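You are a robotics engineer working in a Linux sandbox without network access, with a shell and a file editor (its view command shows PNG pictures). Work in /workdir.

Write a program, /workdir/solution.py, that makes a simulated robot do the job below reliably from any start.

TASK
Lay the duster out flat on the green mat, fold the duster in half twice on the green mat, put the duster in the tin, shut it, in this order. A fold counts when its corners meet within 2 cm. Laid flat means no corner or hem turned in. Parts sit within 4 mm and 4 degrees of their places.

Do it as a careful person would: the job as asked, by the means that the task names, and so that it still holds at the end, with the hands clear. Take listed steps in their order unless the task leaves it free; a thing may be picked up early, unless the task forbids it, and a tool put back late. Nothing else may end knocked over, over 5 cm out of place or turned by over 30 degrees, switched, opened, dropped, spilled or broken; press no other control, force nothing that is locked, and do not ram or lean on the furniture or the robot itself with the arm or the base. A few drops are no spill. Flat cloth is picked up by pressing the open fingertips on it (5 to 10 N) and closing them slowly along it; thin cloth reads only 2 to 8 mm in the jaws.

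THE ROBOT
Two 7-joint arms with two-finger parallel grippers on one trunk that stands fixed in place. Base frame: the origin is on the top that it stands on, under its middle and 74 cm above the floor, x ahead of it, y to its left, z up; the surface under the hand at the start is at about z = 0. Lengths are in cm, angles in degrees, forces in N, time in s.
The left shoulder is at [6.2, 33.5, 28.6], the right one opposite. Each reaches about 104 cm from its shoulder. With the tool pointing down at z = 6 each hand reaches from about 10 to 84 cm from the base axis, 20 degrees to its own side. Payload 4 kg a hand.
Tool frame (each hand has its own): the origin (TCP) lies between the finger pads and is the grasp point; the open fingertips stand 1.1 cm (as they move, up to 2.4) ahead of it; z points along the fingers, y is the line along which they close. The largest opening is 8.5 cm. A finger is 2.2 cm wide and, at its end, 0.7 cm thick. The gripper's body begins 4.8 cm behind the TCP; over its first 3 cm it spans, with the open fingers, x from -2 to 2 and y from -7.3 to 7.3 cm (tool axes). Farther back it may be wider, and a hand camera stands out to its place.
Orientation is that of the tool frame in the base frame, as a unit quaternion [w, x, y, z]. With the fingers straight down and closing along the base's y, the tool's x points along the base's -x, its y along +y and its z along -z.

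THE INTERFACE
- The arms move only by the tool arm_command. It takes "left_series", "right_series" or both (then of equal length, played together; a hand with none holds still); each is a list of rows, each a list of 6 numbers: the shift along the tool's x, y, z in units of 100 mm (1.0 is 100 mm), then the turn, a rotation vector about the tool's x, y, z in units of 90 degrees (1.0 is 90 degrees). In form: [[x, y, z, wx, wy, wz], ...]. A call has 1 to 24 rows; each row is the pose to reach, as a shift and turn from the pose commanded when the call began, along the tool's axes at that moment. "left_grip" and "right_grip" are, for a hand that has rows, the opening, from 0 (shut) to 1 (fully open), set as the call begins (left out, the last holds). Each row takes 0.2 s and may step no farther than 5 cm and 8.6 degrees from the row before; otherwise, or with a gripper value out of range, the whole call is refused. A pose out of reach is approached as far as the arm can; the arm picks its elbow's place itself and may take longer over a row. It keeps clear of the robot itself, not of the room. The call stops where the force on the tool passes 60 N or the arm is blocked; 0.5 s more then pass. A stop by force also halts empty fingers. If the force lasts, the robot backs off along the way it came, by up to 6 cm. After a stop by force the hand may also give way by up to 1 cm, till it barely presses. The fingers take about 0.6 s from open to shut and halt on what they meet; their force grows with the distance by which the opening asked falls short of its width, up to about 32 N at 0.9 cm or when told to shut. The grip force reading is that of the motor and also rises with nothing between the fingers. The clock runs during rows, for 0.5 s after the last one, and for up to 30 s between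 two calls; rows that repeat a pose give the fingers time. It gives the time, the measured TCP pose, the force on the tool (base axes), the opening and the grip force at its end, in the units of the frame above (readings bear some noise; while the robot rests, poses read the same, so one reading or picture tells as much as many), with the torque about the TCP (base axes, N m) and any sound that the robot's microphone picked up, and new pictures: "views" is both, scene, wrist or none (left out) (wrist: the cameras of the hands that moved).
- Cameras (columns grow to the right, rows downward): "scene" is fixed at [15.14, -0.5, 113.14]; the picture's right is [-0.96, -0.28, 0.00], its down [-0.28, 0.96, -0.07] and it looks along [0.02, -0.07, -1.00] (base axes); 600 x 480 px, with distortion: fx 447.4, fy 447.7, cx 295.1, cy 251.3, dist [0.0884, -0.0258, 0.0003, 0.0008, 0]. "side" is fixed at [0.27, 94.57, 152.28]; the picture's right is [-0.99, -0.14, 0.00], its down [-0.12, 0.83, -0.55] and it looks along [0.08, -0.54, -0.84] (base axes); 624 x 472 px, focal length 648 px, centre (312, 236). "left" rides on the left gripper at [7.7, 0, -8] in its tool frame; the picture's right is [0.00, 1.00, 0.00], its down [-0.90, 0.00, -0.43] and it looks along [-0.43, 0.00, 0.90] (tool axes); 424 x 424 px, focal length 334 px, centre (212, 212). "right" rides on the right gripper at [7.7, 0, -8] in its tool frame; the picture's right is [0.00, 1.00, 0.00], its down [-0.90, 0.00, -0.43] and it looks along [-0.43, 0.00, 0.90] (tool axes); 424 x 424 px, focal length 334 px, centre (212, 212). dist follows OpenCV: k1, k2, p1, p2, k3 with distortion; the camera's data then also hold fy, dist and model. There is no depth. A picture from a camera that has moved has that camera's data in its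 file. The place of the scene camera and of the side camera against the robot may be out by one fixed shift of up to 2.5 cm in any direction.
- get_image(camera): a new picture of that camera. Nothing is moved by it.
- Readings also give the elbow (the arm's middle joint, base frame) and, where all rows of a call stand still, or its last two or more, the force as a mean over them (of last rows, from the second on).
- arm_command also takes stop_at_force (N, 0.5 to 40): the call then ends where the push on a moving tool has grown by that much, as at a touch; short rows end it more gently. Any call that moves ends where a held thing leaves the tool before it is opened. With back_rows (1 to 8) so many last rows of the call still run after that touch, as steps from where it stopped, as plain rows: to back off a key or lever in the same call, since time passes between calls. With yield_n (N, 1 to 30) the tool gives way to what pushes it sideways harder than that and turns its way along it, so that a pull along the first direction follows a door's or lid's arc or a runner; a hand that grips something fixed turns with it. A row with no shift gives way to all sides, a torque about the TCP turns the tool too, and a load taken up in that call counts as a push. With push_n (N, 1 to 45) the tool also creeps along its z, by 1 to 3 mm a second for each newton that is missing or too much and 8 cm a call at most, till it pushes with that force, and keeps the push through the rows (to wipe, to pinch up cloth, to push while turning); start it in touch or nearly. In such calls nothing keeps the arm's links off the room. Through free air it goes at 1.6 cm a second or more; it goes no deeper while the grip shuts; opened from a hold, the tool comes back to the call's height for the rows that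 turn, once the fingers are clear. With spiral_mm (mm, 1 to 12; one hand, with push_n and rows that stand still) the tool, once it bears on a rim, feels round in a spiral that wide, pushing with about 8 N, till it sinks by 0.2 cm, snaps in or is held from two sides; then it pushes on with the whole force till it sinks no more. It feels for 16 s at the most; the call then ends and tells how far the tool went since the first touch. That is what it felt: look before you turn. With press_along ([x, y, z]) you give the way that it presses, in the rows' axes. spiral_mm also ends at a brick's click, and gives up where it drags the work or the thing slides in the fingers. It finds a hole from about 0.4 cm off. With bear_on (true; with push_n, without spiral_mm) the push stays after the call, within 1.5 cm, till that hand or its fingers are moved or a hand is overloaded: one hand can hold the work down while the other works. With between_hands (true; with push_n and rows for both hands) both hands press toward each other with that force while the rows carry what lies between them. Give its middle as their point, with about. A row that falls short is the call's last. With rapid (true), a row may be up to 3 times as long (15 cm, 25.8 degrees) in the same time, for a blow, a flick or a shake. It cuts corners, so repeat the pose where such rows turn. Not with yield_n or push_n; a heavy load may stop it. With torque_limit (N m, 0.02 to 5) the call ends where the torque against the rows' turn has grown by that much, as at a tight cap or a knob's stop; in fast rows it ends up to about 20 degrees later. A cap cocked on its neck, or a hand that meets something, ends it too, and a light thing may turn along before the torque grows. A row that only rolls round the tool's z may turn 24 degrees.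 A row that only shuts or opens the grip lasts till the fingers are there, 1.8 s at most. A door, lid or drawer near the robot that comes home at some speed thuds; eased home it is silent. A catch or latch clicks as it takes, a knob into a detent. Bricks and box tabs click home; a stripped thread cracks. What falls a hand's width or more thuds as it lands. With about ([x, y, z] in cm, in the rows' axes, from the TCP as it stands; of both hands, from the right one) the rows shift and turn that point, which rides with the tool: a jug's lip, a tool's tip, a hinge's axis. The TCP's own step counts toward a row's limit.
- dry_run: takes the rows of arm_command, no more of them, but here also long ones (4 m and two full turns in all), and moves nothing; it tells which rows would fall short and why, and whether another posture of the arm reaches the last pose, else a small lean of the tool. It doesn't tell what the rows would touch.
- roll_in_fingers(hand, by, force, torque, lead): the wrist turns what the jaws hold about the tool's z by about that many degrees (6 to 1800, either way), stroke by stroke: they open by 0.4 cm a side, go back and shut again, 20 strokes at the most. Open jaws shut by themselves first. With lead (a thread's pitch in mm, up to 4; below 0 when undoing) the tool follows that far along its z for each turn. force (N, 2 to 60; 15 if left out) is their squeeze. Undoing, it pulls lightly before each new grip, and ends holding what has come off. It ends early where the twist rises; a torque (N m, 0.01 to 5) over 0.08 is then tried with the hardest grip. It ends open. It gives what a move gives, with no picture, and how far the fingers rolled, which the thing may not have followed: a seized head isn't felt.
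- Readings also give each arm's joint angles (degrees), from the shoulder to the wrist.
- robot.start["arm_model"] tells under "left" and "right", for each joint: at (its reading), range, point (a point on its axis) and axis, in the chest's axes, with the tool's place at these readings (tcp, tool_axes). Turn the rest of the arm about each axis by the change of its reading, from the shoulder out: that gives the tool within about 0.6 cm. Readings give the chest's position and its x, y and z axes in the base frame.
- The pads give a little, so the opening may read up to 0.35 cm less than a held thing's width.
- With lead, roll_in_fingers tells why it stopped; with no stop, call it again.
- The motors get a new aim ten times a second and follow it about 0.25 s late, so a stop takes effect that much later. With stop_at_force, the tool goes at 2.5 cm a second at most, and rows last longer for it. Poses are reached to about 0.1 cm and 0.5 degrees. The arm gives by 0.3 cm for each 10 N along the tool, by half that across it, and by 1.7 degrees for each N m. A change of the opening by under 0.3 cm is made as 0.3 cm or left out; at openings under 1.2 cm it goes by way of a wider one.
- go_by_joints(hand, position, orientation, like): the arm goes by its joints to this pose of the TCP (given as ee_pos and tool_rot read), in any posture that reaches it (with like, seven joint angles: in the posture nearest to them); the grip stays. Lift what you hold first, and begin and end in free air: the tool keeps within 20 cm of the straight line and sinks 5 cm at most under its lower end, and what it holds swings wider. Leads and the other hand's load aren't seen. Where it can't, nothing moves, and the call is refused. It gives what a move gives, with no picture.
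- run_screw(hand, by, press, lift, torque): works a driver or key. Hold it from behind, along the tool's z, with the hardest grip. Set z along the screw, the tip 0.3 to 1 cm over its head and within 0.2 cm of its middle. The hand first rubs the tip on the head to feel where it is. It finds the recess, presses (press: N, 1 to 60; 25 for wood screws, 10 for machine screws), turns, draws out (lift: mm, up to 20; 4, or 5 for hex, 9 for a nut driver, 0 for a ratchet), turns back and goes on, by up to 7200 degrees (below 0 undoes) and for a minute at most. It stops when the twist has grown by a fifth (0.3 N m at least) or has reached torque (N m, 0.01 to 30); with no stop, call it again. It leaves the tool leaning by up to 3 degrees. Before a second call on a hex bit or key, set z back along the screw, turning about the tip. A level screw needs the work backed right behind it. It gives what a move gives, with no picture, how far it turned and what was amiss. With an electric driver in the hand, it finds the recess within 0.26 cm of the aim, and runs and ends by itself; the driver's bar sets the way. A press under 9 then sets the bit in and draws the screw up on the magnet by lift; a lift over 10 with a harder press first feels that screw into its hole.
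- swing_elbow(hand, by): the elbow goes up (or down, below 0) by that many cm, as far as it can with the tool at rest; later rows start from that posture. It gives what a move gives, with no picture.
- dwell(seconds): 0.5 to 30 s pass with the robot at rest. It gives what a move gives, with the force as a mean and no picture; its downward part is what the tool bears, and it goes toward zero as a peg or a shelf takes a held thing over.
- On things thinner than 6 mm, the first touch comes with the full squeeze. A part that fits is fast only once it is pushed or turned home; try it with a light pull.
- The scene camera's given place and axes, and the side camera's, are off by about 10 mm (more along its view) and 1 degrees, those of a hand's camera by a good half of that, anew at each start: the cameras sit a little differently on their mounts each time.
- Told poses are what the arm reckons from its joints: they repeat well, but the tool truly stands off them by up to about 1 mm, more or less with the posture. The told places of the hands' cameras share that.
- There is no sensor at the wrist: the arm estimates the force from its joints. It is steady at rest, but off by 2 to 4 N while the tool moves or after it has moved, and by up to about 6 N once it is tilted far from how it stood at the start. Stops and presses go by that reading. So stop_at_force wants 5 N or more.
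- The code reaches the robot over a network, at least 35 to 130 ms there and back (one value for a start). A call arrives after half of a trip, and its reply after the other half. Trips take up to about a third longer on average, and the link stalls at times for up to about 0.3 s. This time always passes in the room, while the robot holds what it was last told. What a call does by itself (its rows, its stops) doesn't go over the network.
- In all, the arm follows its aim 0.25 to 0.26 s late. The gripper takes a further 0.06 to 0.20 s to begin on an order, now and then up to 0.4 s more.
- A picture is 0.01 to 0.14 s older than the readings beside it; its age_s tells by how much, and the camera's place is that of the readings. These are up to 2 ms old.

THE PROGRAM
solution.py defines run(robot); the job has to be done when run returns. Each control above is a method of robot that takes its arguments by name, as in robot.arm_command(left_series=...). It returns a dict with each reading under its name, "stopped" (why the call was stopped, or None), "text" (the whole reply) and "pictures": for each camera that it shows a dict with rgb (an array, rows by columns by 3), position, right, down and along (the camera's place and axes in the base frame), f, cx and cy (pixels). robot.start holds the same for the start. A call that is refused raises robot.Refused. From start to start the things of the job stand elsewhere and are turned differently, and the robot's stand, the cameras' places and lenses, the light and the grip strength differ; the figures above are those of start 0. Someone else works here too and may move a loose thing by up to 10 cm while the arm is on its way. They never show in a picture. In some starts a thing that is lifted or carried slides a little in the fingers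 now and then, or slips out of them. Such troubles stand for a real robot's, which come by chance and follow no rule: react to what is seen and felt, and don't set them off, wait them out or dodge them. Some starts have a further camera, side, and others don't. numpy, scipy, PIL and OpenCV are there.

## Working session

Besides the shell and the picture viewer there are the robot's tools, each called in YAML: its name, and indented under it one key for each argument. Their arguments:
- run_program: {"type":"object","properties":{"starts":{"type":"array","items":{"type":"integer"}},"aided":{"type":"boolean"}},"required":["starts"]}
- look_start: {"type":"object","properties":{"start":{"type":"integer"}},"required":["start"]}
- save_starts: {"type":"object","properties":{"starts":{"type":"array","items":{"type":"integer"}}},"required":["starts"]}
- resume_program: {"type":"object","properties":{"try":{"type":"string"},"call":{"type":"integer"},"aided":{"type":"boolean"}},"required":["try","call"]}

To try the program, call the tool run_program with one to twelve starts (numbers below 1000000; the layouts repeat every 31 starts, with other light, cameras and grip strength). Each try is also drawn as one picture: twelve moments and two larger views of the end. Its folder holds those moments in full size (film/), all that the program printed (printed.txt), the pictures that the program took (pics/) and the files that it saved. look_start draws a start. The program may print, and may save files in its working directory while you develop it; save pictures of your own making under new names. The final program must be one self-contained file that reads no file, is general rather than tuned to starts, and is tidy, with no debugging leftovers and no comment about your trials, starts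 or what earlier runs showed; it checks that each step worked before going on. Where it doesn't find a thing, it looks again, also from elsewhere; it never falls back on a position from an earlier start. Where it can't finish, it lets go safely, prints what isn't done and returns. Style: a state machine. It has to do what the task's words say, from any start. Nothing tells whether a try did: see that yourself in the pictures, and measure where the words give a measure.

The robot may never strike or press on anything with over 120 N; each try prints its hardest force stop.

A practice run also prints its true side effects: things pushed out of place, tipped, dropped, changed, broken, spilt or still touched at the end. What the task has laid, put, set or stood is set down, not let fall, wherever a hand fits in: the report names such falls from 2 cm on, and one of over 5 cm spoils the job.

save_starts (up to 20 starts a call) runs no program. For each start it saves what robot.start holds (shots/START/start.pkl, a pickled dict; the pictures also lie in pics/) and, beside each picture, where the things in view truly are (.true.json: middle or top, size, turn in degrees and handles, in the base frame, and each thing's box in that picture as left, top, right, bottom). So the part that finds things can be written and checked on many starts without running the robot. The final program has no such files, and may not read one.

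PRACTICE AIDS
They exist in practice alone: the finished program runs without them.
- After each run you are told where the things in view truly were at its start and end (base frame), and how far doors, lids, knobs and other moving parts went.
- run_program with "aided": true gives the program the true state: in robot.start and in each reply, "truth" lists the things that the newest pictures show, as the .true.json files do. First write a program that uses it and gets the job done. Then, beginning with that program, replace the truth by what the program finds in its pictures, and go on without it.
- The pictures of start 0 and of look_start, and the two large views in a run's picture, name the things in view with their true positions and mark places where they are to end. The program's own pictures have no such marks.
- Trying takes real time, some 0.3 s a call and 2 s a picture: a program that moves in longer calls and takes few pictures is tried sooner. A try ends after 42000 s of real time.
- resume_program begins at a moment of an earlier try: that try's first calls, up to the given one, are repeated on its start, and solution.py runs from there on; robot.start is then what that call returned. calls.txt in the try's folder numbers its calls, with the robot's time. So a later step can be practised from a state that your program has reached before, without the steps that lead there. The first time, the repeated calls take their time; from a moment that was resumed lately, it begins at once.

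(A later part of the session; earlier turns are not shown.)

```bash
cd /workdir && cat mk.sh && ls dev && wc -l dev/*.py && cat dev/core.py dev/sight.py
```

```text
cd /workdir/dev; cat core.py sight.py cloth.py arms.py eyes.py scene.py hands.py flat.py fold.py tin.py main.py > ../final.py
if [ -n "$1" ]; then cat ../final.py spy.py x3.py $1.py > ../solution.py; else cp ../final.py ../solution.py; fi; cd ..; python3 -m py_compile solution.py
arms.py
cloth.py
core.py
e1.py
e10.py
e11.py
e12.py
e13.py
e2.py
e3.py
e4.py
e5.py
e6.py
e7.py
e8.py
e9.py
eyes.py
fake.py
flat.py
fold.py
hands.py
lib0.py
main.py
scene.py
sight.py
spy.py
tin.py
work.py
x0.py
x1.py
x2.py
   190 dev/arms.py
   103 dev/cloth.py
   211 dev/core.py
    28 dev/e1.py
    49 dev/e10.py
    33 dev/e11.py
    44 dev/e12.py
    32 dev/e13.py
    15 dev/e2.py
    24 dev/e3.py
    15 dev/e4.py
    27 dev/e5.py
    18 dev/e6.py
    63 dev/e7.py
    32 dev/e8.py
    26 dev/e9.py
    51 dev/eyes.py
    78 dev/fake.py
   128 dev/flat.py
    40 dev/fold.py
   140 dev/hands.py
   119 dev/lib0.py
   146 dev/main.py
   117 dev/scene.py
   189 dev/sight.py
    27 dev/spy.py
   134 dev/tin.py
   153 dev/work.py
   110 dev/x0.py
    13 dev/x1.py
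    34 dev/x2.py
  2389 total
from collections import namedtuple
from itertools import product

import cv2
import numpy as np
from scipy.ndimage import gaussian_filter1d, maximum_filter1d
from scipy.optimize import least_squares, minimize
from scipy.spatial.transform import Rotation as Rot

# ---------------------------------------------------------------- geometry

HANDS = ("left", "right")
OTHER = {"left": "right", "right": "left"}
SHOULDER = {"left": np.array([6.0, 33.0, 28.6]), "right": np.array([6.0, -33.0, 28.6])}
UPPER_ARM, FOREARM, WRIST_TO_TCP = 42.1, 31.5, 31.0
TCP_TO_TIP = 2.3
FULL_OPENING = 8.5
SAFE_GAP = 2.5
UP = np.array([0, 0, 1.0, 0, 0, 0])

# Balls that enclose the hand: x, y, z in the tool frame, and radius.
HAND_BALLS = np.array([
    [0, 1.8, 0.6, 1.3], [0, -1.8, 0.6, 1.3], [0, 2.4, -2.2, 1.7], [0, -2.4, -2.2, 1.7],
    [0, 4.6, -6.3, 2.5], [0, -4.6, -6.3, 2.5], [0, 0, -6.3, 2.8], [0, 0, -11, 4.4], [-4.2, 0, -10.5, 2.6],
    [7.9, 0, -9.3, 2.2], [4.8, 2.6, -15, 2.7], [4.8, -2.6, -15, 2.7],
    [0, 0, -17.5, 4.3], [0, 0, -24, 4.3], [0, 0, -31, 5.5]])

# The robot's fixed parts as rods: one end, other end, radius.
FIXED_RODS = [((6, 33, 0), (6, 33, 16), 4.8), ((6, -33, 0), (6, -33, 16), 4.8),
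              ((6, 33, 16), (6, 33, 29), 6.2), ((6, -33, 16), (6, -33, 29), 6.2),
              ((0, 0, -1), (0, 0, 0), 5.6), ((0, 0, 0), (0, 0, 9), 3.2), ((6.6, -2.2, 12), (6.6, 2.2, 12), 1.5),
              ((6.6, 2.2, 12), (-10, 2.2, 12), 1.5), ((6.6, -2.2, 12), (-10, -2.2, 12), 1.5),
              ((0, 0, 12), (-16, 0, 74), 2.8)]


def unit(deg):
    return np.array([np.cos(np.radians(deg)), np.sin(np.radians(deg))])


def heading(v):
    return np.degrees(np.arctan2(v[1], v[0]))


def nearest(angle, to, period=360):
    return to + (angle - to + period / 2) % period - period / 2


def dist(a, b):
    return float(np.linalg.norm(np.asarray(a, float) - b))


def pose(xy, z, yaw, lean=0.0, toward=0.0):
    """Fingertip place, heading of the hand's camera side, and lean of the hand's body."""
    return np.r_[xy[0], xy[1], z, yaw, lean * unit(toward)]


def turned(p, xy, turn):
    """Pose p, taken level to another place and turned about the upright."""
    return pose(xy, p[2], p[3] + turn, np.hypot(*p[4:]), heading(p[4:]) + turn)


def lean_matrix(p):
    return Rot.from_rotvec(np.c_[-p[:, 5], p[:, 4], np.zeros(len(p))], degrees=True).as_matrix()


def frames(poses):
    """TCP places and tool rotations of poses."""
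    p = np.atleast_2d(poses)
    turn = Rot.from_euler("z", p[:, 3:4], degrees=True).as_matrix() * [1, -1, -1]
    rot = lean_matrix(p) @ turn
    return p[:, :3] - TCP_TO_TIP * rot[:, :, 2], rot


def posture(hand, poses):
    """Elbow-up joint angles (degrees, signs of the left arm), elbows and wrists of poses."""
    tcp, rot = frames(poses)
    wrist = tcp - WRIST_TO_TCP * rot[:, :, 2]
    v = wrist - SHOULDER[hand]
    span = np.linalg.norm(v, axis=1)
    swing = np.arctan2(v[:, 1], v[:, 0])
    bend = np.arccos(np.clip((span**2 - UPPER_ARM**2 - FOREARM**2) / (2 * UPPER_ARM * FOREARM), -1, 1))
    lift = np.arccos(v[:, 2] / span) - np.arctan2(FOREARM * np.sin(bend), UPPER_ARM + FOREARM * np.cos(bend))
    upper = Rot.from_euler("ZY", np.c_[swing, lift]).as_matrix()[:, :, 2]
    m = Rot.from_euler("ZY", np.c_[swing, lift + bend]).as_matrix().transpose(0, 2, 1) @ (rot * [-1, -1, 1])
    angles = np.c_[-swing, lift, 0 * lift, bend, np.arctan2(m[:, 1, 2], m[:, 0, 2]),
                   np.arccos(np.clip(m[:, 2, 2], -1, 1)), np.arctan2(m[:, 2, 1], -m[:, 2, 0])]
    angles = np.degrees(angles)
    angles[:, 6] = nearest(angles[:, 6], -angles[:, 0] - np.atleast_2d(poses)[:, 3])
    return angles, SHOULDER[hand] + UPPER_ARM * upper, wrist


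def unwound(hand, poses):
    """Poses with their yaw counted so that the last joint is within half a turn of its middle."""
    p = np.array(poses, float)
    p[..., 3] += 360 * np.round(posture(hand, p)[0][:, 6] / 360).reshape(p.shape[:-1])
    return p


def roll_excess(hand, xy, yaw):
    """By how much an upright hand's yaw has to change for its last joint to stay well within range."""
    roll = posture(hand, pose(xy, 10, yaw))[0][0, 6]
    return roll - np.clip(roll, -155, 155)


def joint_margin(hand, poses):
    """Degrees left to the nearest joint limit or awkward posture."""
    q = posture(hand, poses)[0]
    return np.min([143 - q[:, 3], q[:, 3] - 15, q[:, 5] - 8, 114 - q[:, 5],
                   170 - abs(q[:, 6]), 110 - abs(q[:, 4])], axis=0)


def arm_balls(hand, poses, elbow=None):
    """Centres (pose, ball, xyz) and radii of balls round the hand, forearm and upper arm."""
    tcp, rot = frames(poses)
    _, guess, wrist = posture(hand, poses)
    elbow = guess if elbow is None else np.atleast_2d(elbow)
    parts = [tcp[:, None] + np.einsum("nij,bj->nbi", rot, HAND_BALLS[:, :3]),
             np.stack([wrist + (elbow - wrist) * t for t in (0.25, 0.5, 0.75, 1)], 1),
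             np.stack([elbow + (SHOULDER[hand] - elbow) * t for t in (0.2, 0.4, 0.6)], 1)]
    return np.concatenate(parts, 1), np.r_[HAND_BALLS[:, 3], 4.5, 4.5, 5.5, 6.5, 6.0, 5.5, 5.5]


def rod_distance(points, a, b):
    a, ab = np.asarray(a, float), np.subtract(b, a)
    t = np.clip((points - a) @ ab / (ab @ ab), 0, 1)
    return np.linalg.norm(points - a - t[..., None] * ab, axis=-1)


def ball_gap(first, second):
    (a, ra), (b, rb) = first, second
    gaps = np.linalg.norm(a[:, :, None] - b[:, None], axis=-1) - ra[:, None] - rb
    return gaps.min(axis=(1, 2))


class Rect:
    """A rectangle that lies level, with the height of its top."""

    def __init__(self, centre, yaw, size, top=0.0):
        self.centre, self.yaw, self.top = np.array(centre[:2], float), float(yaw), top
        self.size = np.broadcast_to(np.asarray(size, float), 2)

    def axes(self):
        return np.array([unit(self.yaw), unit(self.yaw + 90)])

    def at(self, u, v):
        return self.centre + np.array([u, v]) @ self.axes()

    def facing(self, yaw):
        """The same rectangle, with its first axis the one nearest to yaw."""
        quarters = round((nearest(self.yaw, yaw, 90) - self.yaw) / 90)
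        return Rect(self.centre, self.yaw + 90 * quarters, np.roll(self.size, quarters), self.top)

    def corners(self):
        return np.array([self.at(*(self.size / 2 * s)) for s in ((1, 1), (-1, 1), (-1, -1), (1, -1))])

    def rim(self, count=3):
        """Points round the outline, so many to a side."""
        corners = self.corners()
        return np.vstack([np.linspace(a, b, count, endpoint=False) for a, b in zip(corners, np.roll(corners, -1, 0))])

    def outside(self, xy):
        """Signed distance of points from the outline, below zero inside."""
        d = abs((np.asarray(xy)[..., :2] - self.centre) @ self.axes().T) - self.size / 2
        return np.linalg.norm(np.maximum(d, 0), axis=-1) + np.minimum(d.max(axis=-1), 0)

    def gap(self, points):
        return np.hypot(np.maximum(self.outside(points), 0), np.maximum(points[..., 2] - self.top, 0))


def clearance(hand, poses, boxes=()):
    """Smallest gap of the arm to the table, the robot's fixed parts, its own upper arm and boxes."""
    centres, radii = arm_balls(hand, poses)
    n = len(HAND_BALLS)
    gaps = [(centres[:, 2:, 2] - radii[2:]).min(1) + 1.0,
            ball_gap((centres[:, :n - 1], radii[:n - 1]), (centres[:, -3:], radii[-3:]))]
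    gaps += [(rod_distance(centres[:, :-2], a, b) - r - radii[:-2]).min(1) for a, b, r in FIXED_RODS]
    gaps += [(box.gap(centres) - radii).min(1) for box in boxes]
    return np.min(gaps, axis=0)


def room_for(hand, poses, boxes, other=None):
    """Gap (cm) of poses to everything, the other arm's balls included; limits count as gaps."""
    gaps = [clearance(hand, poses, boxes), 1 + joint_margin(hand, poses) / 3,
            (56 - np.linalg.norm(np.atleast_2d(poses)[:, 4:], axis=1)) / 4]
    if other is not None:
        gaps.append(ball_gap(arm_balls(hand, poses), other))
    return np.min(gaps, axis=0)


SWERVES = np.array([(0, 0, 0, yaw, x, y) for yaw in range(-40, 41, 20) for x in range(-40, 41, 8)
                    for y in range(-40, 41, 8) if np.hypot(x, y) <= 42], float)
SWERVE_COST = ((SWERVES / [1, 1, 1, 40, 24, 24])**2).sum(1)
SWERVE_STEP = (SWERVES[:, None, 3:] - SWERVES[:, 3:]) / [20, 8, 8]
SWERVE_STEP = np.where(abs(SWERVE_STEP).max(-1) > 1, np.inf, 0.4 * (SWERVE_STEP**2).sum(-1))


def swerve(hand, poses, boxes, other, fixed_end):
    """Leans and turns the hand along a fingertip path as little as keeps the arm clear."""
    cost, came_from = np.where(SWERVE_COST == 0, 0, np.inf), []
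    for i in range(1, len(poses)):
        beside = other and (other[0][[min(i, len(other[0]) - 1)]], other[1])
        room = room_for(hand, poses[i] + SWERVES, boxes, beside)
        total = cost[:, None] + SWERVE_STEP
        came_from.append(total.argmin(0))
        cost = total.min(0) + SWERVE_COST + 3 * np.maximum(SAFE_GAP - room, 0)**2
    chosen = [SWERVE_COST.argmin() if fixed_end else cost.argmin()]
    for back in came_from[::-1]:
        chosen.append(back[chosen[-1]])
    offsets = SWERVES[chosen[::-1]]
    offsets[1:-1] = (offsets[:-2] + 2 * offsets[1:-1] + offsets[2:]) / 4
    return poses + offsets


# ---------------------------------------------------------------- pictures

CAMERA_PLACE = np.array([7.7, 0, -8.0])
CAMERA_AIM = np.array([-0.33, 0, 0.944])
TINT_LEVEL = {"yellow": 0.33, "green": 0.22, "blue": 0.25}
FIXED_BALLS = (np.vstack([np.linspace(a, b, 2 + int(dist(a, b) / 2)) for a, b, _ in FIXED_RODS]),
               np.hstack([np.full(2 + int(dist(a, b) / 2), r) for a, b, r in FIXED_RODS]))


def white_gains(rgb):
    """Channel gains that make the greyish parts of a picture grey."""
    pixels = rgb.reshape(-1, 3).astype(float)
    top, low = pixels.max(1), pixels.min(1)
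    greys = pixels[(top - low < 0.25 * top) & (top > 40) & (top < 245)]
    if len(greys) < 1000:
        return np.ones(3)
    return 1 / np.median(greys / greys.mean(1, keepdims=True), axis=0)


class Sight:
    """One picture: its camera, how yellow, green and blue it is, and where the robot hides the room."""

    def __init__(self, picture, gains, fix, balls, opening=None):
        self.told_place = np.array(picture["position"], float)
        self.told_axes = np.array([picture["right"], picture["down"], picture["along"]], float).T
        self.focal = np.array([picture["f"], picture.get("fy", picture["f"])], float)
        self.middle = np.array([picture["cx"], picture["cy"]], float)
        self.lens = picture.get("dist", (0,) * 5)
        self.correct(fix)
        r, g, b = cv2.GaussianBlur((picture["rgb"] * gains).astype(np.float32), (0, 0), 0.7).transpose(2, 0, 1)
        top = np.max([r, g, b], axis=0) + 10
        self.tint = {"yellow": np.minimum(r - b, 1.3 * (g - b)) / top, "green": np.minimum(g - r, 2 * (g - b)) / top,
                     "blue": np.minimum(b - r, 1.6 * (b - g)) / top}
        self.clear = np.pad(np.ones(np.array(r.shape) - 6, np.uint8), 3)
        for centre, radius in zip(*balls):
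            depth = (centre - self.place) @ self.axes[:, 2]
            if depth > max(radius, 0.5 * dist(centre, self.place)):
                size = radius * self.focal[0] * dist(centre, self.place) / depth**2
                cv2.circle(self.clear, self.pixels(centre).round().astype(int).tolist(), int(size), 0, -1)
        if opening is not None:
            rows, columns = np.indices(r.shape) - self.middle[::-1, None, None]
            self.clear[(rows > 25 + 3 * opening) & (abs(columns) > 13 * opening - 18) | (rows > 180)] = 0

    def correct(self, fix):
        """Shifts (cm) and turns (degrees) the camera in its own axes."""
        self.place = self.told_place + self.told_axes @ fix[:3]
        self.axes = self.told_axes @ Rot.from_rotvec(fix[3:], degrees=True).as_matrix()

    def pixels(self, points):
        p = (points - self.place) @ self.axes
        x, y = np.clip(np.moveaxis(p[..., :2] / np.maximum(p[..., 2:], 1e-3), -1, 0), -1.5, 1.5)
        k1, k2, p1, p2, k3 = self.lens
        r = np.minimum(x * x + y * y, 1.2)
        gain = 1 + k1 * r + k2 * r**2 + k3 * r**3
        bent = [x * gain + 2 * p1 * x * y + p2 * (r + 2 * x * x), y * gain + p1 * (r + 2 * y * y) + 2 * p2 * x * y]
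        return np.stack(bent, -1) * self.focal + self.middle

    def ground(self, pixels, z):
        """Where the rays of a hand camera's pixels meet the level z."""
        rays = np.c_[(pixels - self.middle) / self.focal, np.ones(len(pixels))] @ self.axes.T
        return self.place[:2] + rays[:, :2] * ((z - self.place[2]) / np.minimum(rays[:, 2:], -1e-3))

    def sample(self, points, colour, blue_hides):
        """Whether each point of a grid has the colour, and whether it can be seen."""
        at = self.pixels(points).astype(np.float32)
        clear = self.clear.copy()
        if colour == "yellow" and blue_hides:
            clear[cv2.dilate(np.uint8(self.tint["blue"] > TINT_LEVEL["blue"]), None, iterations=2) > 0] = 0
        return (cv2.remap(self.tint[colour], at, None, cv2.INTER_LINEAR) > TINT_LEVEL[colour],
                cv2.remap(clear, at, None, cv2.INTER_NEAREST) > 0)

    def outline(self, colour):
        """Pixels on the outer edges of a colour's large patches, where nothing lies over them."""
        fine = np.uint8(cv2.resize(self.tint[colour], None, fx=3, fy=3) > TINT_LEVEL[colour])
        fine = cv2.morphologyEx(fine, cv2.MORPH_CLOSE, cv2.getStructuringElement(cv2.MORPH_ELLIPSE, (25, 25)))
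        patches = cv2.findContours(fine, cv2.RETR_EXTERNAL, cv2.CHAIN_APPROX_NONE)[0]
        points = np.vstack([np.zeros((0, 2))] + [p[::8, 0] for p in patches if len(p) > 300]) / 3 - 1 / 3
        plain = self.clear.copy()
        for other in {"yellow", "blue"} - {colour}:
            plain[self.tint[other] > TINT_LEVEL[other]] = 0
        columns, rows = points.round().astype(int).T
        return points[cv2.erode(plain, None, iterations=4)[rows, columns] > 0]


class Chart:
    """A view of one colour from straight above, merged from sights."""

    def __init__(self, sights, colour, centre, reach, cell, z=0.3, blue_hides=True):
        self.cell, self.origin = cell, np.asarray(centre[:2], float) - reach
        steps = np.arange(0, 2 * reach, cell)
        self.xy = np.stack(np.meshgrid(steps, steps), -1) + self.origin
        points = np.dstack([self.xy, np.full(self.xy.shape[:2], z)])
        coloured, visible = np.array([s.sample(points, colour, blue_hides) for s in sights]).swapaxes(0, 1)
        self.seen = visible.any(0)
        self.seen[[0, -1]] = self.seen[:, [0, -1]] = False
        self.mask = self.seen & (coloured | ~visible).all(0)

    def places(self, cells):
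        return self.origin + np.asarray(cells) * self.cell

    def read(self, grid, xy):
        cells = np.clip(np.round((np.asarray(xy) - self.origin) / self.cell).astype(int), 0, len(grid) - 1)
        return grid[cells[..., 1], cells[..., 0]]

    def disc(self, radius):
        n = int(round(radius / self.cell))
        return np.uint8(np.hypot(*np.mgrid[-n:n + 1, -n:n + 1]) <= n + 0.3)

    def keep_largest(self, gap):
        """Drops all but the largest patch, with its narrow gaps and its holes filled."""
        closed = cv2.morphologyEx(np.uint8(self.mask), cv2.MORPH_CLOSE, self.disc(gap))
        patches = cv2.findContours(closed, cv2.RETR_EXTERNAL, cv2.CHAIN_APPROX_NONE)[0]
        self.rim, filled = np.zeros((0, 2)), np.zeros_like(closed)
        if patches:
            rim = max(patches, key=cv2.contourArea)
            self.rim = self.places(rim[:, 0])
            cv2.drawContours(filled, [rim], 0, 1, -1)
        self.mask = filled > 0
        self.area = self.mask.sum() * self.cell**2
        return self


def bounding(points, top=0.0):
    centre, size, yaw = cv2.minAreaRect(np.float32(points))
    return Rect(centre, yaw, size, top)


def calibrate(sights, mat):
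    """The mat, and each hand camera's small offset on its mount, from the mat's edges in several sights."""
    edges = [(hand, s, s.outline("green")) for hand, s in sights]
    edges = [(hand, s, e[abs(mat.outside(s.ground(e, mat.top))) < 2.5]) for hand, s, e in edges]

    def unpack(v):
        return Rect(v[:2], v[2], v[3:5], mat.top), {"left": v[5:11], "right": v[11:]}

    def misfit(v):
        rect, fixes = unpack(v)
        parts = [v[5:] / 12]
        for hand, s, e in edges:
            s.correct(fixes[hand])
            parts.append(rect.outside(s.ground(e, rect.top)) / 3)
        return np.hstack(parts)

    v = np.r_[mat.centre, mat.yaw, mat.size, np.zeros(12)]
    for scale in (0.2, 0.03):
        v = least_squares(misfit, v, loss="cauchy", f_scale=scale, max_nfev=40).x
    return unpack(v)


def find_squares(sights, side, centre, reach, least):
    """Blue squares near a place, best first, each with whether it has a knob in its middle."""
    chart, cloth = (Chart(sights, colour, centre, reach + side, 0.5, 2.0, False) for colour in ("blue", "yellow"))
    plain = chart.seen & ~chart.mask & ~cloth.mask
    votes = np.float32(chart.mask) - plain
    offsets = np.stack(np.meshgrid(*[np.arange(-32, 33) * chart.cell] * 2), -1)
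    yaws, scores = np.arange(0, 90, 6), []
    for yaw in yaws:
        outside = Rect((0, 0), yaw, side).outside(offsets)
        kernel = (outside < 0) - 0.5 * ((outside > 1) & (outside < 3.5))
        scores.append(cv2.filter2D(votes, -1, kernel / (outside < 0).sum(), borderType=cv2.BORDER_CONSTANT))
    scores, found = np.array(scores) * (np.linalg.norm(chart.xy - centre, axis=-1) < reach), []
    while len(found) < 2 and scores.max() > least:
        k, row, column = np.unravel_index(scores.argmax(), scores.shape)
        square = Rect(chart.xy[row, column], yaws[k], side)
        scores[:, square.outside(chart.xy) < 0.35 * side] = 0
        middle = np.linalg.norm(chart.xy - square.centre, axis=-1) < 4
        found.append((square, (middle & plain).sum() * chart.cell**2 > 2))
    return found


def fit_box(sights, guess, top):
    """Fits the outline of a blue box to the sights; gives it with the share of its outline that fits."""
    levels = np.linspace(0, top, 5)
    rays = np.hstack([[s.ground(e, z) for z in levels] for s in sights for e in [s.outline("blue")]])
    rays = rays[:, abs(guess.outside(rays).min(0)) < 2.5]
    if rays.shape[1] < 30:
        return guess, 0.0

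    def misfit(v):
        return np.r_[Rect(v[:2], v[2], v[3]).outside(rays).min(0), v[3] - guess.size[0]]

    v = np.r_[guess.centre, guess.yaw, guess.size[0]]
    for scale in (0.6, 0.08):
        v = least_squares(misfit, v, loss="cauchy", f_scale=scale, max_nfev=40).x
    box = Rect(v[:2], v[2], v[3], top)
    fitting = rays[-1, abs(misfit(v)[:-1]) < 0.2] - box.centre
    return box, len(np.unique(np.degrees(np.arctan2(fitting[:, 1], fitting[:, 0])) // 15)) / 24
```

```bash
cd /workdir && cat dev/cloth.py dev/arms.py
```

```text
# ---------------------------------------------------------------- the duster's outline

SIDE = 28.0
RIM_STEP = 0.1


class Tip:
    """A point of the outline that juts out; quality tells how much it looks like a plain corner."""

    def __init__(self, place, inward, quality):
        self.place, self.inward, self.quality = place, inward, quality


def line_through(points):
    """Middle of points and their direction, from the first to the last."""
    middle = points.mean(0)
    along = np.linalg.svd(points - middle, full_matrices=False)[2][0]
    return middle, along * np.sign(along @ (points[-1] - points[0]))


def cross(a, b):
    return a[..., 0] * b[..., 1] - a[..., 1] * b[..., 0]


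class Outline(Chart):
    """The duster as seen from above: its rim, anticlockwise in even steps, and its tips."""

    def __init__(self, sights, centre, reach, z=0.3):
        super().__init__(sights, "yellow", centre, reach, RIM_STEP, z)
        self.keep_largest(RIM_STEP)
        self.tips, self.open = [], np.zeros(len(self.rim), bool)
        if self.area > 4:
            rim = gaussian_filter1d(self.rim[::-1], 1.5, axis=0, mode="wrap")
            walked = np.r_[0, np.linalg.norm(np.diff(rim, axis=0), axis=1).cumsum()]
            self.rim = np.c_[tuple(np.interp(np.arange(0, walked[-1], RIM_STEP), walked, c) for c in rim.T)]
            self.open = self.read(cv2.erode(np.uint8(self.seen | self.mask), self.disc(0.4)), self.rim) > 0
            self.centre = self.xy[self.mask].mean(0)
            self.find_tips()

    def stretch(self, first, last):
        return np.arange(first, last) % len(self.rim)

    def find_tips(self):
        before, after = self.rim - np.roll(self.rim, 12, 0), np.roll(self.rim, -12, 0) - self.rim
        turn = np.degrees(np.arctan2(cross(before, after), (before * after).sum(1)))
        for i in np.flatnonzero((turn > 32) & (turn == maximum_filter1d(turn, 25, mode="wrap"))):
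            if not self.open[self.stretch(i - 20, i + 20)].all():
                continue
            (a, to_tip), (b, away) = (line_through(self.rim[self.stretch(i + k, i + k + 17)]) for k in (-21, 5))
            angle = 180 - np.degrees(np.arctan2(cross(to_tip, away), to_tip @ away))
            apex = a + to_tip * cross(b - a, away) / max(cross(to_tip, away), 0.2)
            blunt = np.linalg.norm(self.rim[self.stretch(i - 5, i + 6)] - apex, axis=1).min()
            quality = np.exp(-((angle - 88) / 26)**2 - (max(blunt - 0.2, 0) / 0.3)**2)
            self.tips.append(Tip(apex if blunt < 0.4 else self.rim[i], heading(away - to_tip), quality))

    def fit(self, size):
        """The rectangle of a size whose sides follow most of the outline without cutting through it."""
        rim, half = self.rim[self.open | (self.open.sum() < 30)][::3], np.asarray(size) / 2
        tries = []
        for yaw in range(0, 180, 2):
            axes = np.array([unit(yaw), unit(yaw + 90)])
            along = self.rim @ axes.T
            tries += [Rect(np.array(c) @ axes, yaw, size) for c in product(*zip(along.min(0) + half, along.max(0) - half))]
        gaps = np.array([rect.outside(rim) for rect in tries])
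        best = tries[(np.exp(-(gaps / 0.5)**2) - 2 * (gaps > 0.8)).sum(1).argmax()]
        v = least_squares(lambda v: Rect(v[:2], v[2], size).outside(rim), np.r_[best.centre, best.yaw],
                          loss="cauchy", f_scale=0.3, max_nfev=20).x
        return Rect(v[:2], v[2], size)

    def tip_near(self, place, within):
        """The most corner-like tip near a place, if there is one."""
        return max((t for t in self.tips if dist(t.place, place) < within), key=lambda t: t.quality, default=None)

    def corner_tips(self, rect):
        """The tips at a rectangle's corners; where there is none, the outline's nearest point stands in."""
        tips = []
        for k, corner in enumerate(rect.corners()):
            tip = self.tip_near(corner, 3.5)
            place = tip.place if tip else self.rim[np.linalg.norm(self.rim - corner, axis=1).argmin()]
            tips.append(Tip(place, rect.yaw + 225 + 90 * k, tip.quality + 0.01 if tip else 0))
        return tips

    def farthest(self, direction):
        """The point of the outline that lies farthest in a direction."""
        place = self.rim[(self.rim @ unit(direction)).argmax()]
        return Tip(place, heading(self.centre - place), 0)

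    def misfit(self, rect):
        """How far (cm) the outline falls short of a rectangle at the most, and how far it juts out of it."""
        gaps = rect.outside(self.rim[self.open])
        return -gaps.min(initial=0), gaps.max(initial=0)

    def differs(self, earlier):
        """Whether this outline, as far as it is seen, is not where an earlier one was."""
        rims = [self.rim[self.open][::5], earlier.rim[earlier.open][::5]]
        rims[1] = rims[1][self.read(cv2.erode(np.uint8(self.seen), self.disc(1.0)), rims[1]) > 0]
        rims[0] = rims[0][earlier.read(cv2.erode(np.uint8(earlier.seen), self.disc(1.0)), rims[0]) > 0]
        if not len(self.rim):
            return True
        gaps = np.hstack([np.linalg.norm(a[:, None] - b[::3], axis=-1).min(1) for a, b in zip(rims, (earlier.rim, self.rim))])
        return len(gaps) > 0 and np.mean(gaps > 0.9) > 0.35


# ---------------------------------------------------------------- arms

MIRROR = {"left": np.ones(7), "right": np.array([-1, 1, -1, 1, -1, 1, -1])}
SWING_HEIGHT = 16.0


class Trouble(Exception):
    """A step did not go as planned."""


class Arms:
    """Moves both hands through poses given in the base frame."""

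    def __init__(self, robot):
        self.robot, self.reading = robot, robot.start
        self.boxes, self.shut = [], dict.fromkeys(HANDS, False)

    def tcp(self, hand):
        w, x, y, z = self.reading[hand + "_tool_rot"]
        return np.array(self.reading[hand + "_ee_pos"], float), Rot.from_quat([x, y, z, w]).as_matrix()

    def width(self, hand):
        return self.reading[hand + "_grip_width"]

    def holds(self, hand):
        """Whether the fingers are shut on something."""
        return self.shut[hand] and self.width(hand) > 0.015

    def force(self, hand):
        return np.array(self.reading[hand + "_wrist_force"], float)

    def where(self, hand):
        """The hand's pose, with its yaw counted the way the last joint has turned."""
        place, rot = self.tcp(hand)
        p = pose(place + TCP_TO_TIP * rot[:, 2], place[2] + TCP_TO_TIP * rot[2, 2], 0,
                 np.degrees(np.arccos(np.clip(-rot[2, 2], -1, 1))), heading(-rot[:, 2]))
        p[3] = heading((lean_matrix(p[None])[0].T @ rot)[:, 0])
        q = posture(hand, p)[0][0]
        turned = self.reading[hand + "_joint angles"][6] * MIRROR[hand][6]
        p[3] += 360 * np.round((q[6] - turned) / 360)
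        return p

    def balls(self, hand):
        return arm_balls(hand, self.where(hand), self.reading[hand + "_elbow"])

    def trace(self, routes, step=3.5, turn=7.5):
        """Evenly spaced poses from where the hands are through their waypoints."""
        ways = {h: [self.where(h)] + list(np.atleast_2d(r)) for h, r in routes.items()}
        legs = max(map(len, ways.values()))
        ways = np.array([w + w[-1:] * (legs - len(w)) for w in ways.values()])
        rows = []
        for a, b in zip(ways.swapaxes(0, 1)[:-1], ways.swapaxes(0, 1)[1:]):
            spin = np.linalg.norm((b - a)[:, 3:], axis=1).max()
            shift = np.linalg.norm((b - a)[:, :3], axis=1).max() + TCP_TO_TIP * np.radians(spin) / 2
            n = int(np.ceil(max(shift / step, spin / turn, 1)))
            rows += [a + (b - a) * k / n for k in range(1, n + 1)]
        return dict(zip(routes, np.array(rows).swapaxes(0, 1)))

    def series(self, hand, poses):
        place, rot = self.tcp(hand)
        places, rots = frames(poses)
        turns = Rot.from_matrix(rot.T @ rots).as_rotvec(degrees=True)
        return np.c_[(places - place) @ rot / 10, turns / 90].tolist()

    def play(self, rows, grip=None, views="none", **options):
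        """Runs rows of poses, in as many calls as they need; False if a call was stopped."""
        count = len(next(iter(rows.values())))
        self.shut.update({h: opening == 0 for h, opening in (grip or {}).items()})
        for part in np.array_split(np.arange(count), -(-count // 24)):
            call = {h + "_series": self.series(h, r[part]) for h, r in rows.items()}
            call.update({h + "_grip": opening / FULL_OPENING for h, opening in (grip or {}).items()})
            self.reading = self.robot.arm_command(views=views if part[-1] == count - 1 else "none", **call, **options)
            if self.reading["stopped"] or "out of reach" in self.reading["text"]:
                return False
        return True

    def move(self, routes, step=3.5, turn=7.5, **options):
        return self.play(self.trace(routes, step, turn), **options)

    def hold(self, hands, rows, **options):
        return self.play({h: np.tile(self.where(h), (rows, 1)) for h in hands}, **options)

    def margin(self, rows):
        """Smallest gap (cm) along rows of poses; near joint limits count as small gaps."""
        balls = {h: arm_balls(h, rows[h]) if h in rows else self.balls(h) for h in HANDS}
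        gaps = [ball_gap(balls["left"], balls["right"])]
        for hand, poses in rows.items():
            gaps += [clearance(hand, poses, self.boxes), 1 + joint_margin(hand, poses) / 3]
        return np.min(gaps, axis=0)

    def steer(self, routes, fixed_end=True, step=2.5):
        """Poses along the routes, with the hands leaned and turned where they lack room."""
        plain = {h: np.vstack([self.where(h), r]) for h, r in self.trace(routes, step, 7.5).items()}
        rows = dict(plain)
        for mind_other in (False, True):
            for hand in rows:
                other = arm_balls(OTHER[hand], rows[OTHER[hand]]) if OTHER[hand] in rows else self.balls(OTHER[hand])
                if OTHER[hand] in rows and not mind_other:
                    other = None
                if room_for(hand, rows[hand], self.boxes, other)[2:].min(initial=np.inf) < SAFE_GAP - 0.7:
                    rows[hand] = swerve(hand, plain[hand], self.boxes, other, fixed_end)
        return {h: r[1:] for h, r in rows.items()}

    def set_posture(self, hand, p):
        """Takes the arm to pose p with its elbow straight up."""
        place, rot = frames(p)
        angles = posture(hand, p)[0][0] * MIRROR[hand]
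        x, y, z, w = Rot.from_matrix(rot[0]).as_quat()
        self.reading = self.robot.go_by_joints(hand=hand, position=place[0].tolist(),
                                               orientation=[float(w), float(x), float(y), float(z)],
                                               like=angles.tolist())

    def touch(self, hand, p, force=5):
        """Lowers a hand toward pose p till it meets something; False if it meets nothing."""
        return not self.move({hand: p}, step=0.5, stop_at_force=force)

    def press(self, hand, poses, push, **options):
        """Runs rows of poses with the hand pushing straight down."""
        return self.play({hand: np.array(poses)}, push_n=float(np.clip(push, 2, 40)),
                         press_along=(-self.tcp(hand)[1][2]).tolist(), **options)

    def bear_on(self, hand, p, opening, push):
        """Sets the fingertips on what lies at pose p; gives the force reading that stands for no push."""
        self.move({hand: [p + 4 * UP, p + UP]}, step=2.5, grip={hand: opening})
        zero = np.clip(self.force(hand)[2], -1, 4)
        self.touch(hand, p - 1.6 * UP)
        self.press(hand, [self.where(hand)] * 2, zero + push)
        return zero

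    def pinch(self, hand, p, opening, push):
        """Presses the open fingertips down at pose p and closes them along what they stand on."""
        zero = self.bear_on(hand, p, opening, push)
        self.press(hand, [self.where(hand)] * 3, zero + push, grip={hand: 1.4})
        self.press(hand, [self.where(hand) + pose(0.15 * unit(p[3]), 0, 0)] * 3, zero + 3, grip={hand: 0})
        self.move({hand: self.where(hand) + 0.6 * UP})
        return self.holds(hand)

    def glide(self, routes, fixed_end=True, step=3.5, **options):
        """Moves along routes with the hands leaned as they need; a way without room is refused."""
        rows = self.trace(self.steer(routes, fixed_end, step), 4.4, 7.9)
        if self.margin(rows)[2:].min(initial=np.inf) < -1.0:
            raise Trouble("there is no room for the arms")
        return self.play(rows, **options)

    def drifted(self, hand):
        """Whether the upper arm has rolled so far that the shoulder may run into its limits."""
        lift, roll = self.reading[hand + "_joint angles"][1:3]
        return abs(roll) > np.clip(25 + 1.5 * lift, 25, 70)

    def swing(self, hand, goal, **options):
        """Takes an empty hand to a pose by the arm's joints, which sets the elbow straight again."""
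        start = self.where(hand)
        if start[2] < SWING_HEIGHT - 1:
            self.glide({hand: start + UP * (SWING_HEIGHT - start[2])}, fixed_end=False)
        try:
            self.set_posture(hand, goal + UP * max(SWING_HEIGHT - goal[2], 0))
        except self.robot.Refused:
            return False
        return self.glide({hand: goal}, **options)

    def way(self, hand, goal, height=11.0):
        """Rows from a hand to a pose, over what stands on the table and round the robot."""
        start = self.where(hand)
        near = dist(start[:2], goal[:2]) < 7
        rise, drop = (p + UP * max(0 if near else height - p[2], 0) for p in (start, goal))
        middle, best = (rise + drop) / 2, None
        for x, y, z in ((0, 0, 0), (10, 0, 6), (20, 0, 8), (10, -12, 6), (10, 12, 6), (0, 0, 16)):
            route = [rise, middle + [x, y, z, 0, 0, 0], drop, goal]
            route = [b for a, b in zip([start] + route, route) if dist(a, b) > 0.01] or [goal]
            rows = self.trace(self.steer({hand: route}, step=4.0), 4.4, 7.9)
            gaps = self.margin(rows)
            merit = gaps[1:].min(initial=SAFE_GAP) - min(gaps[0], gaps[-1], SAFE_GAP)
            if best is None or merit > best[0]:
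                best = merit, rows if gaps[1:].min(initial=SAFE_GAP) > -1.0 else None
            if merit > -1.2:
                break
        return best[1]

    def travel(self, hand, goal, **options):
        """Takes an empty hand to a pose."""
        if self.drifted(hand) and self.swing(hand, goal, **options):
            return
        rows = self.way(hand, goal)
        arrived = rows is not None and self.play(rows, **options)
        if not arrived or (goal[2] < SWING_HEIGHT and self.drifted(hand)):
            arrived = self.swing(hand, goal, **options) or arrived
        if not arrived:
            raise Trouble(f"the {hand} hand does not get through")
```

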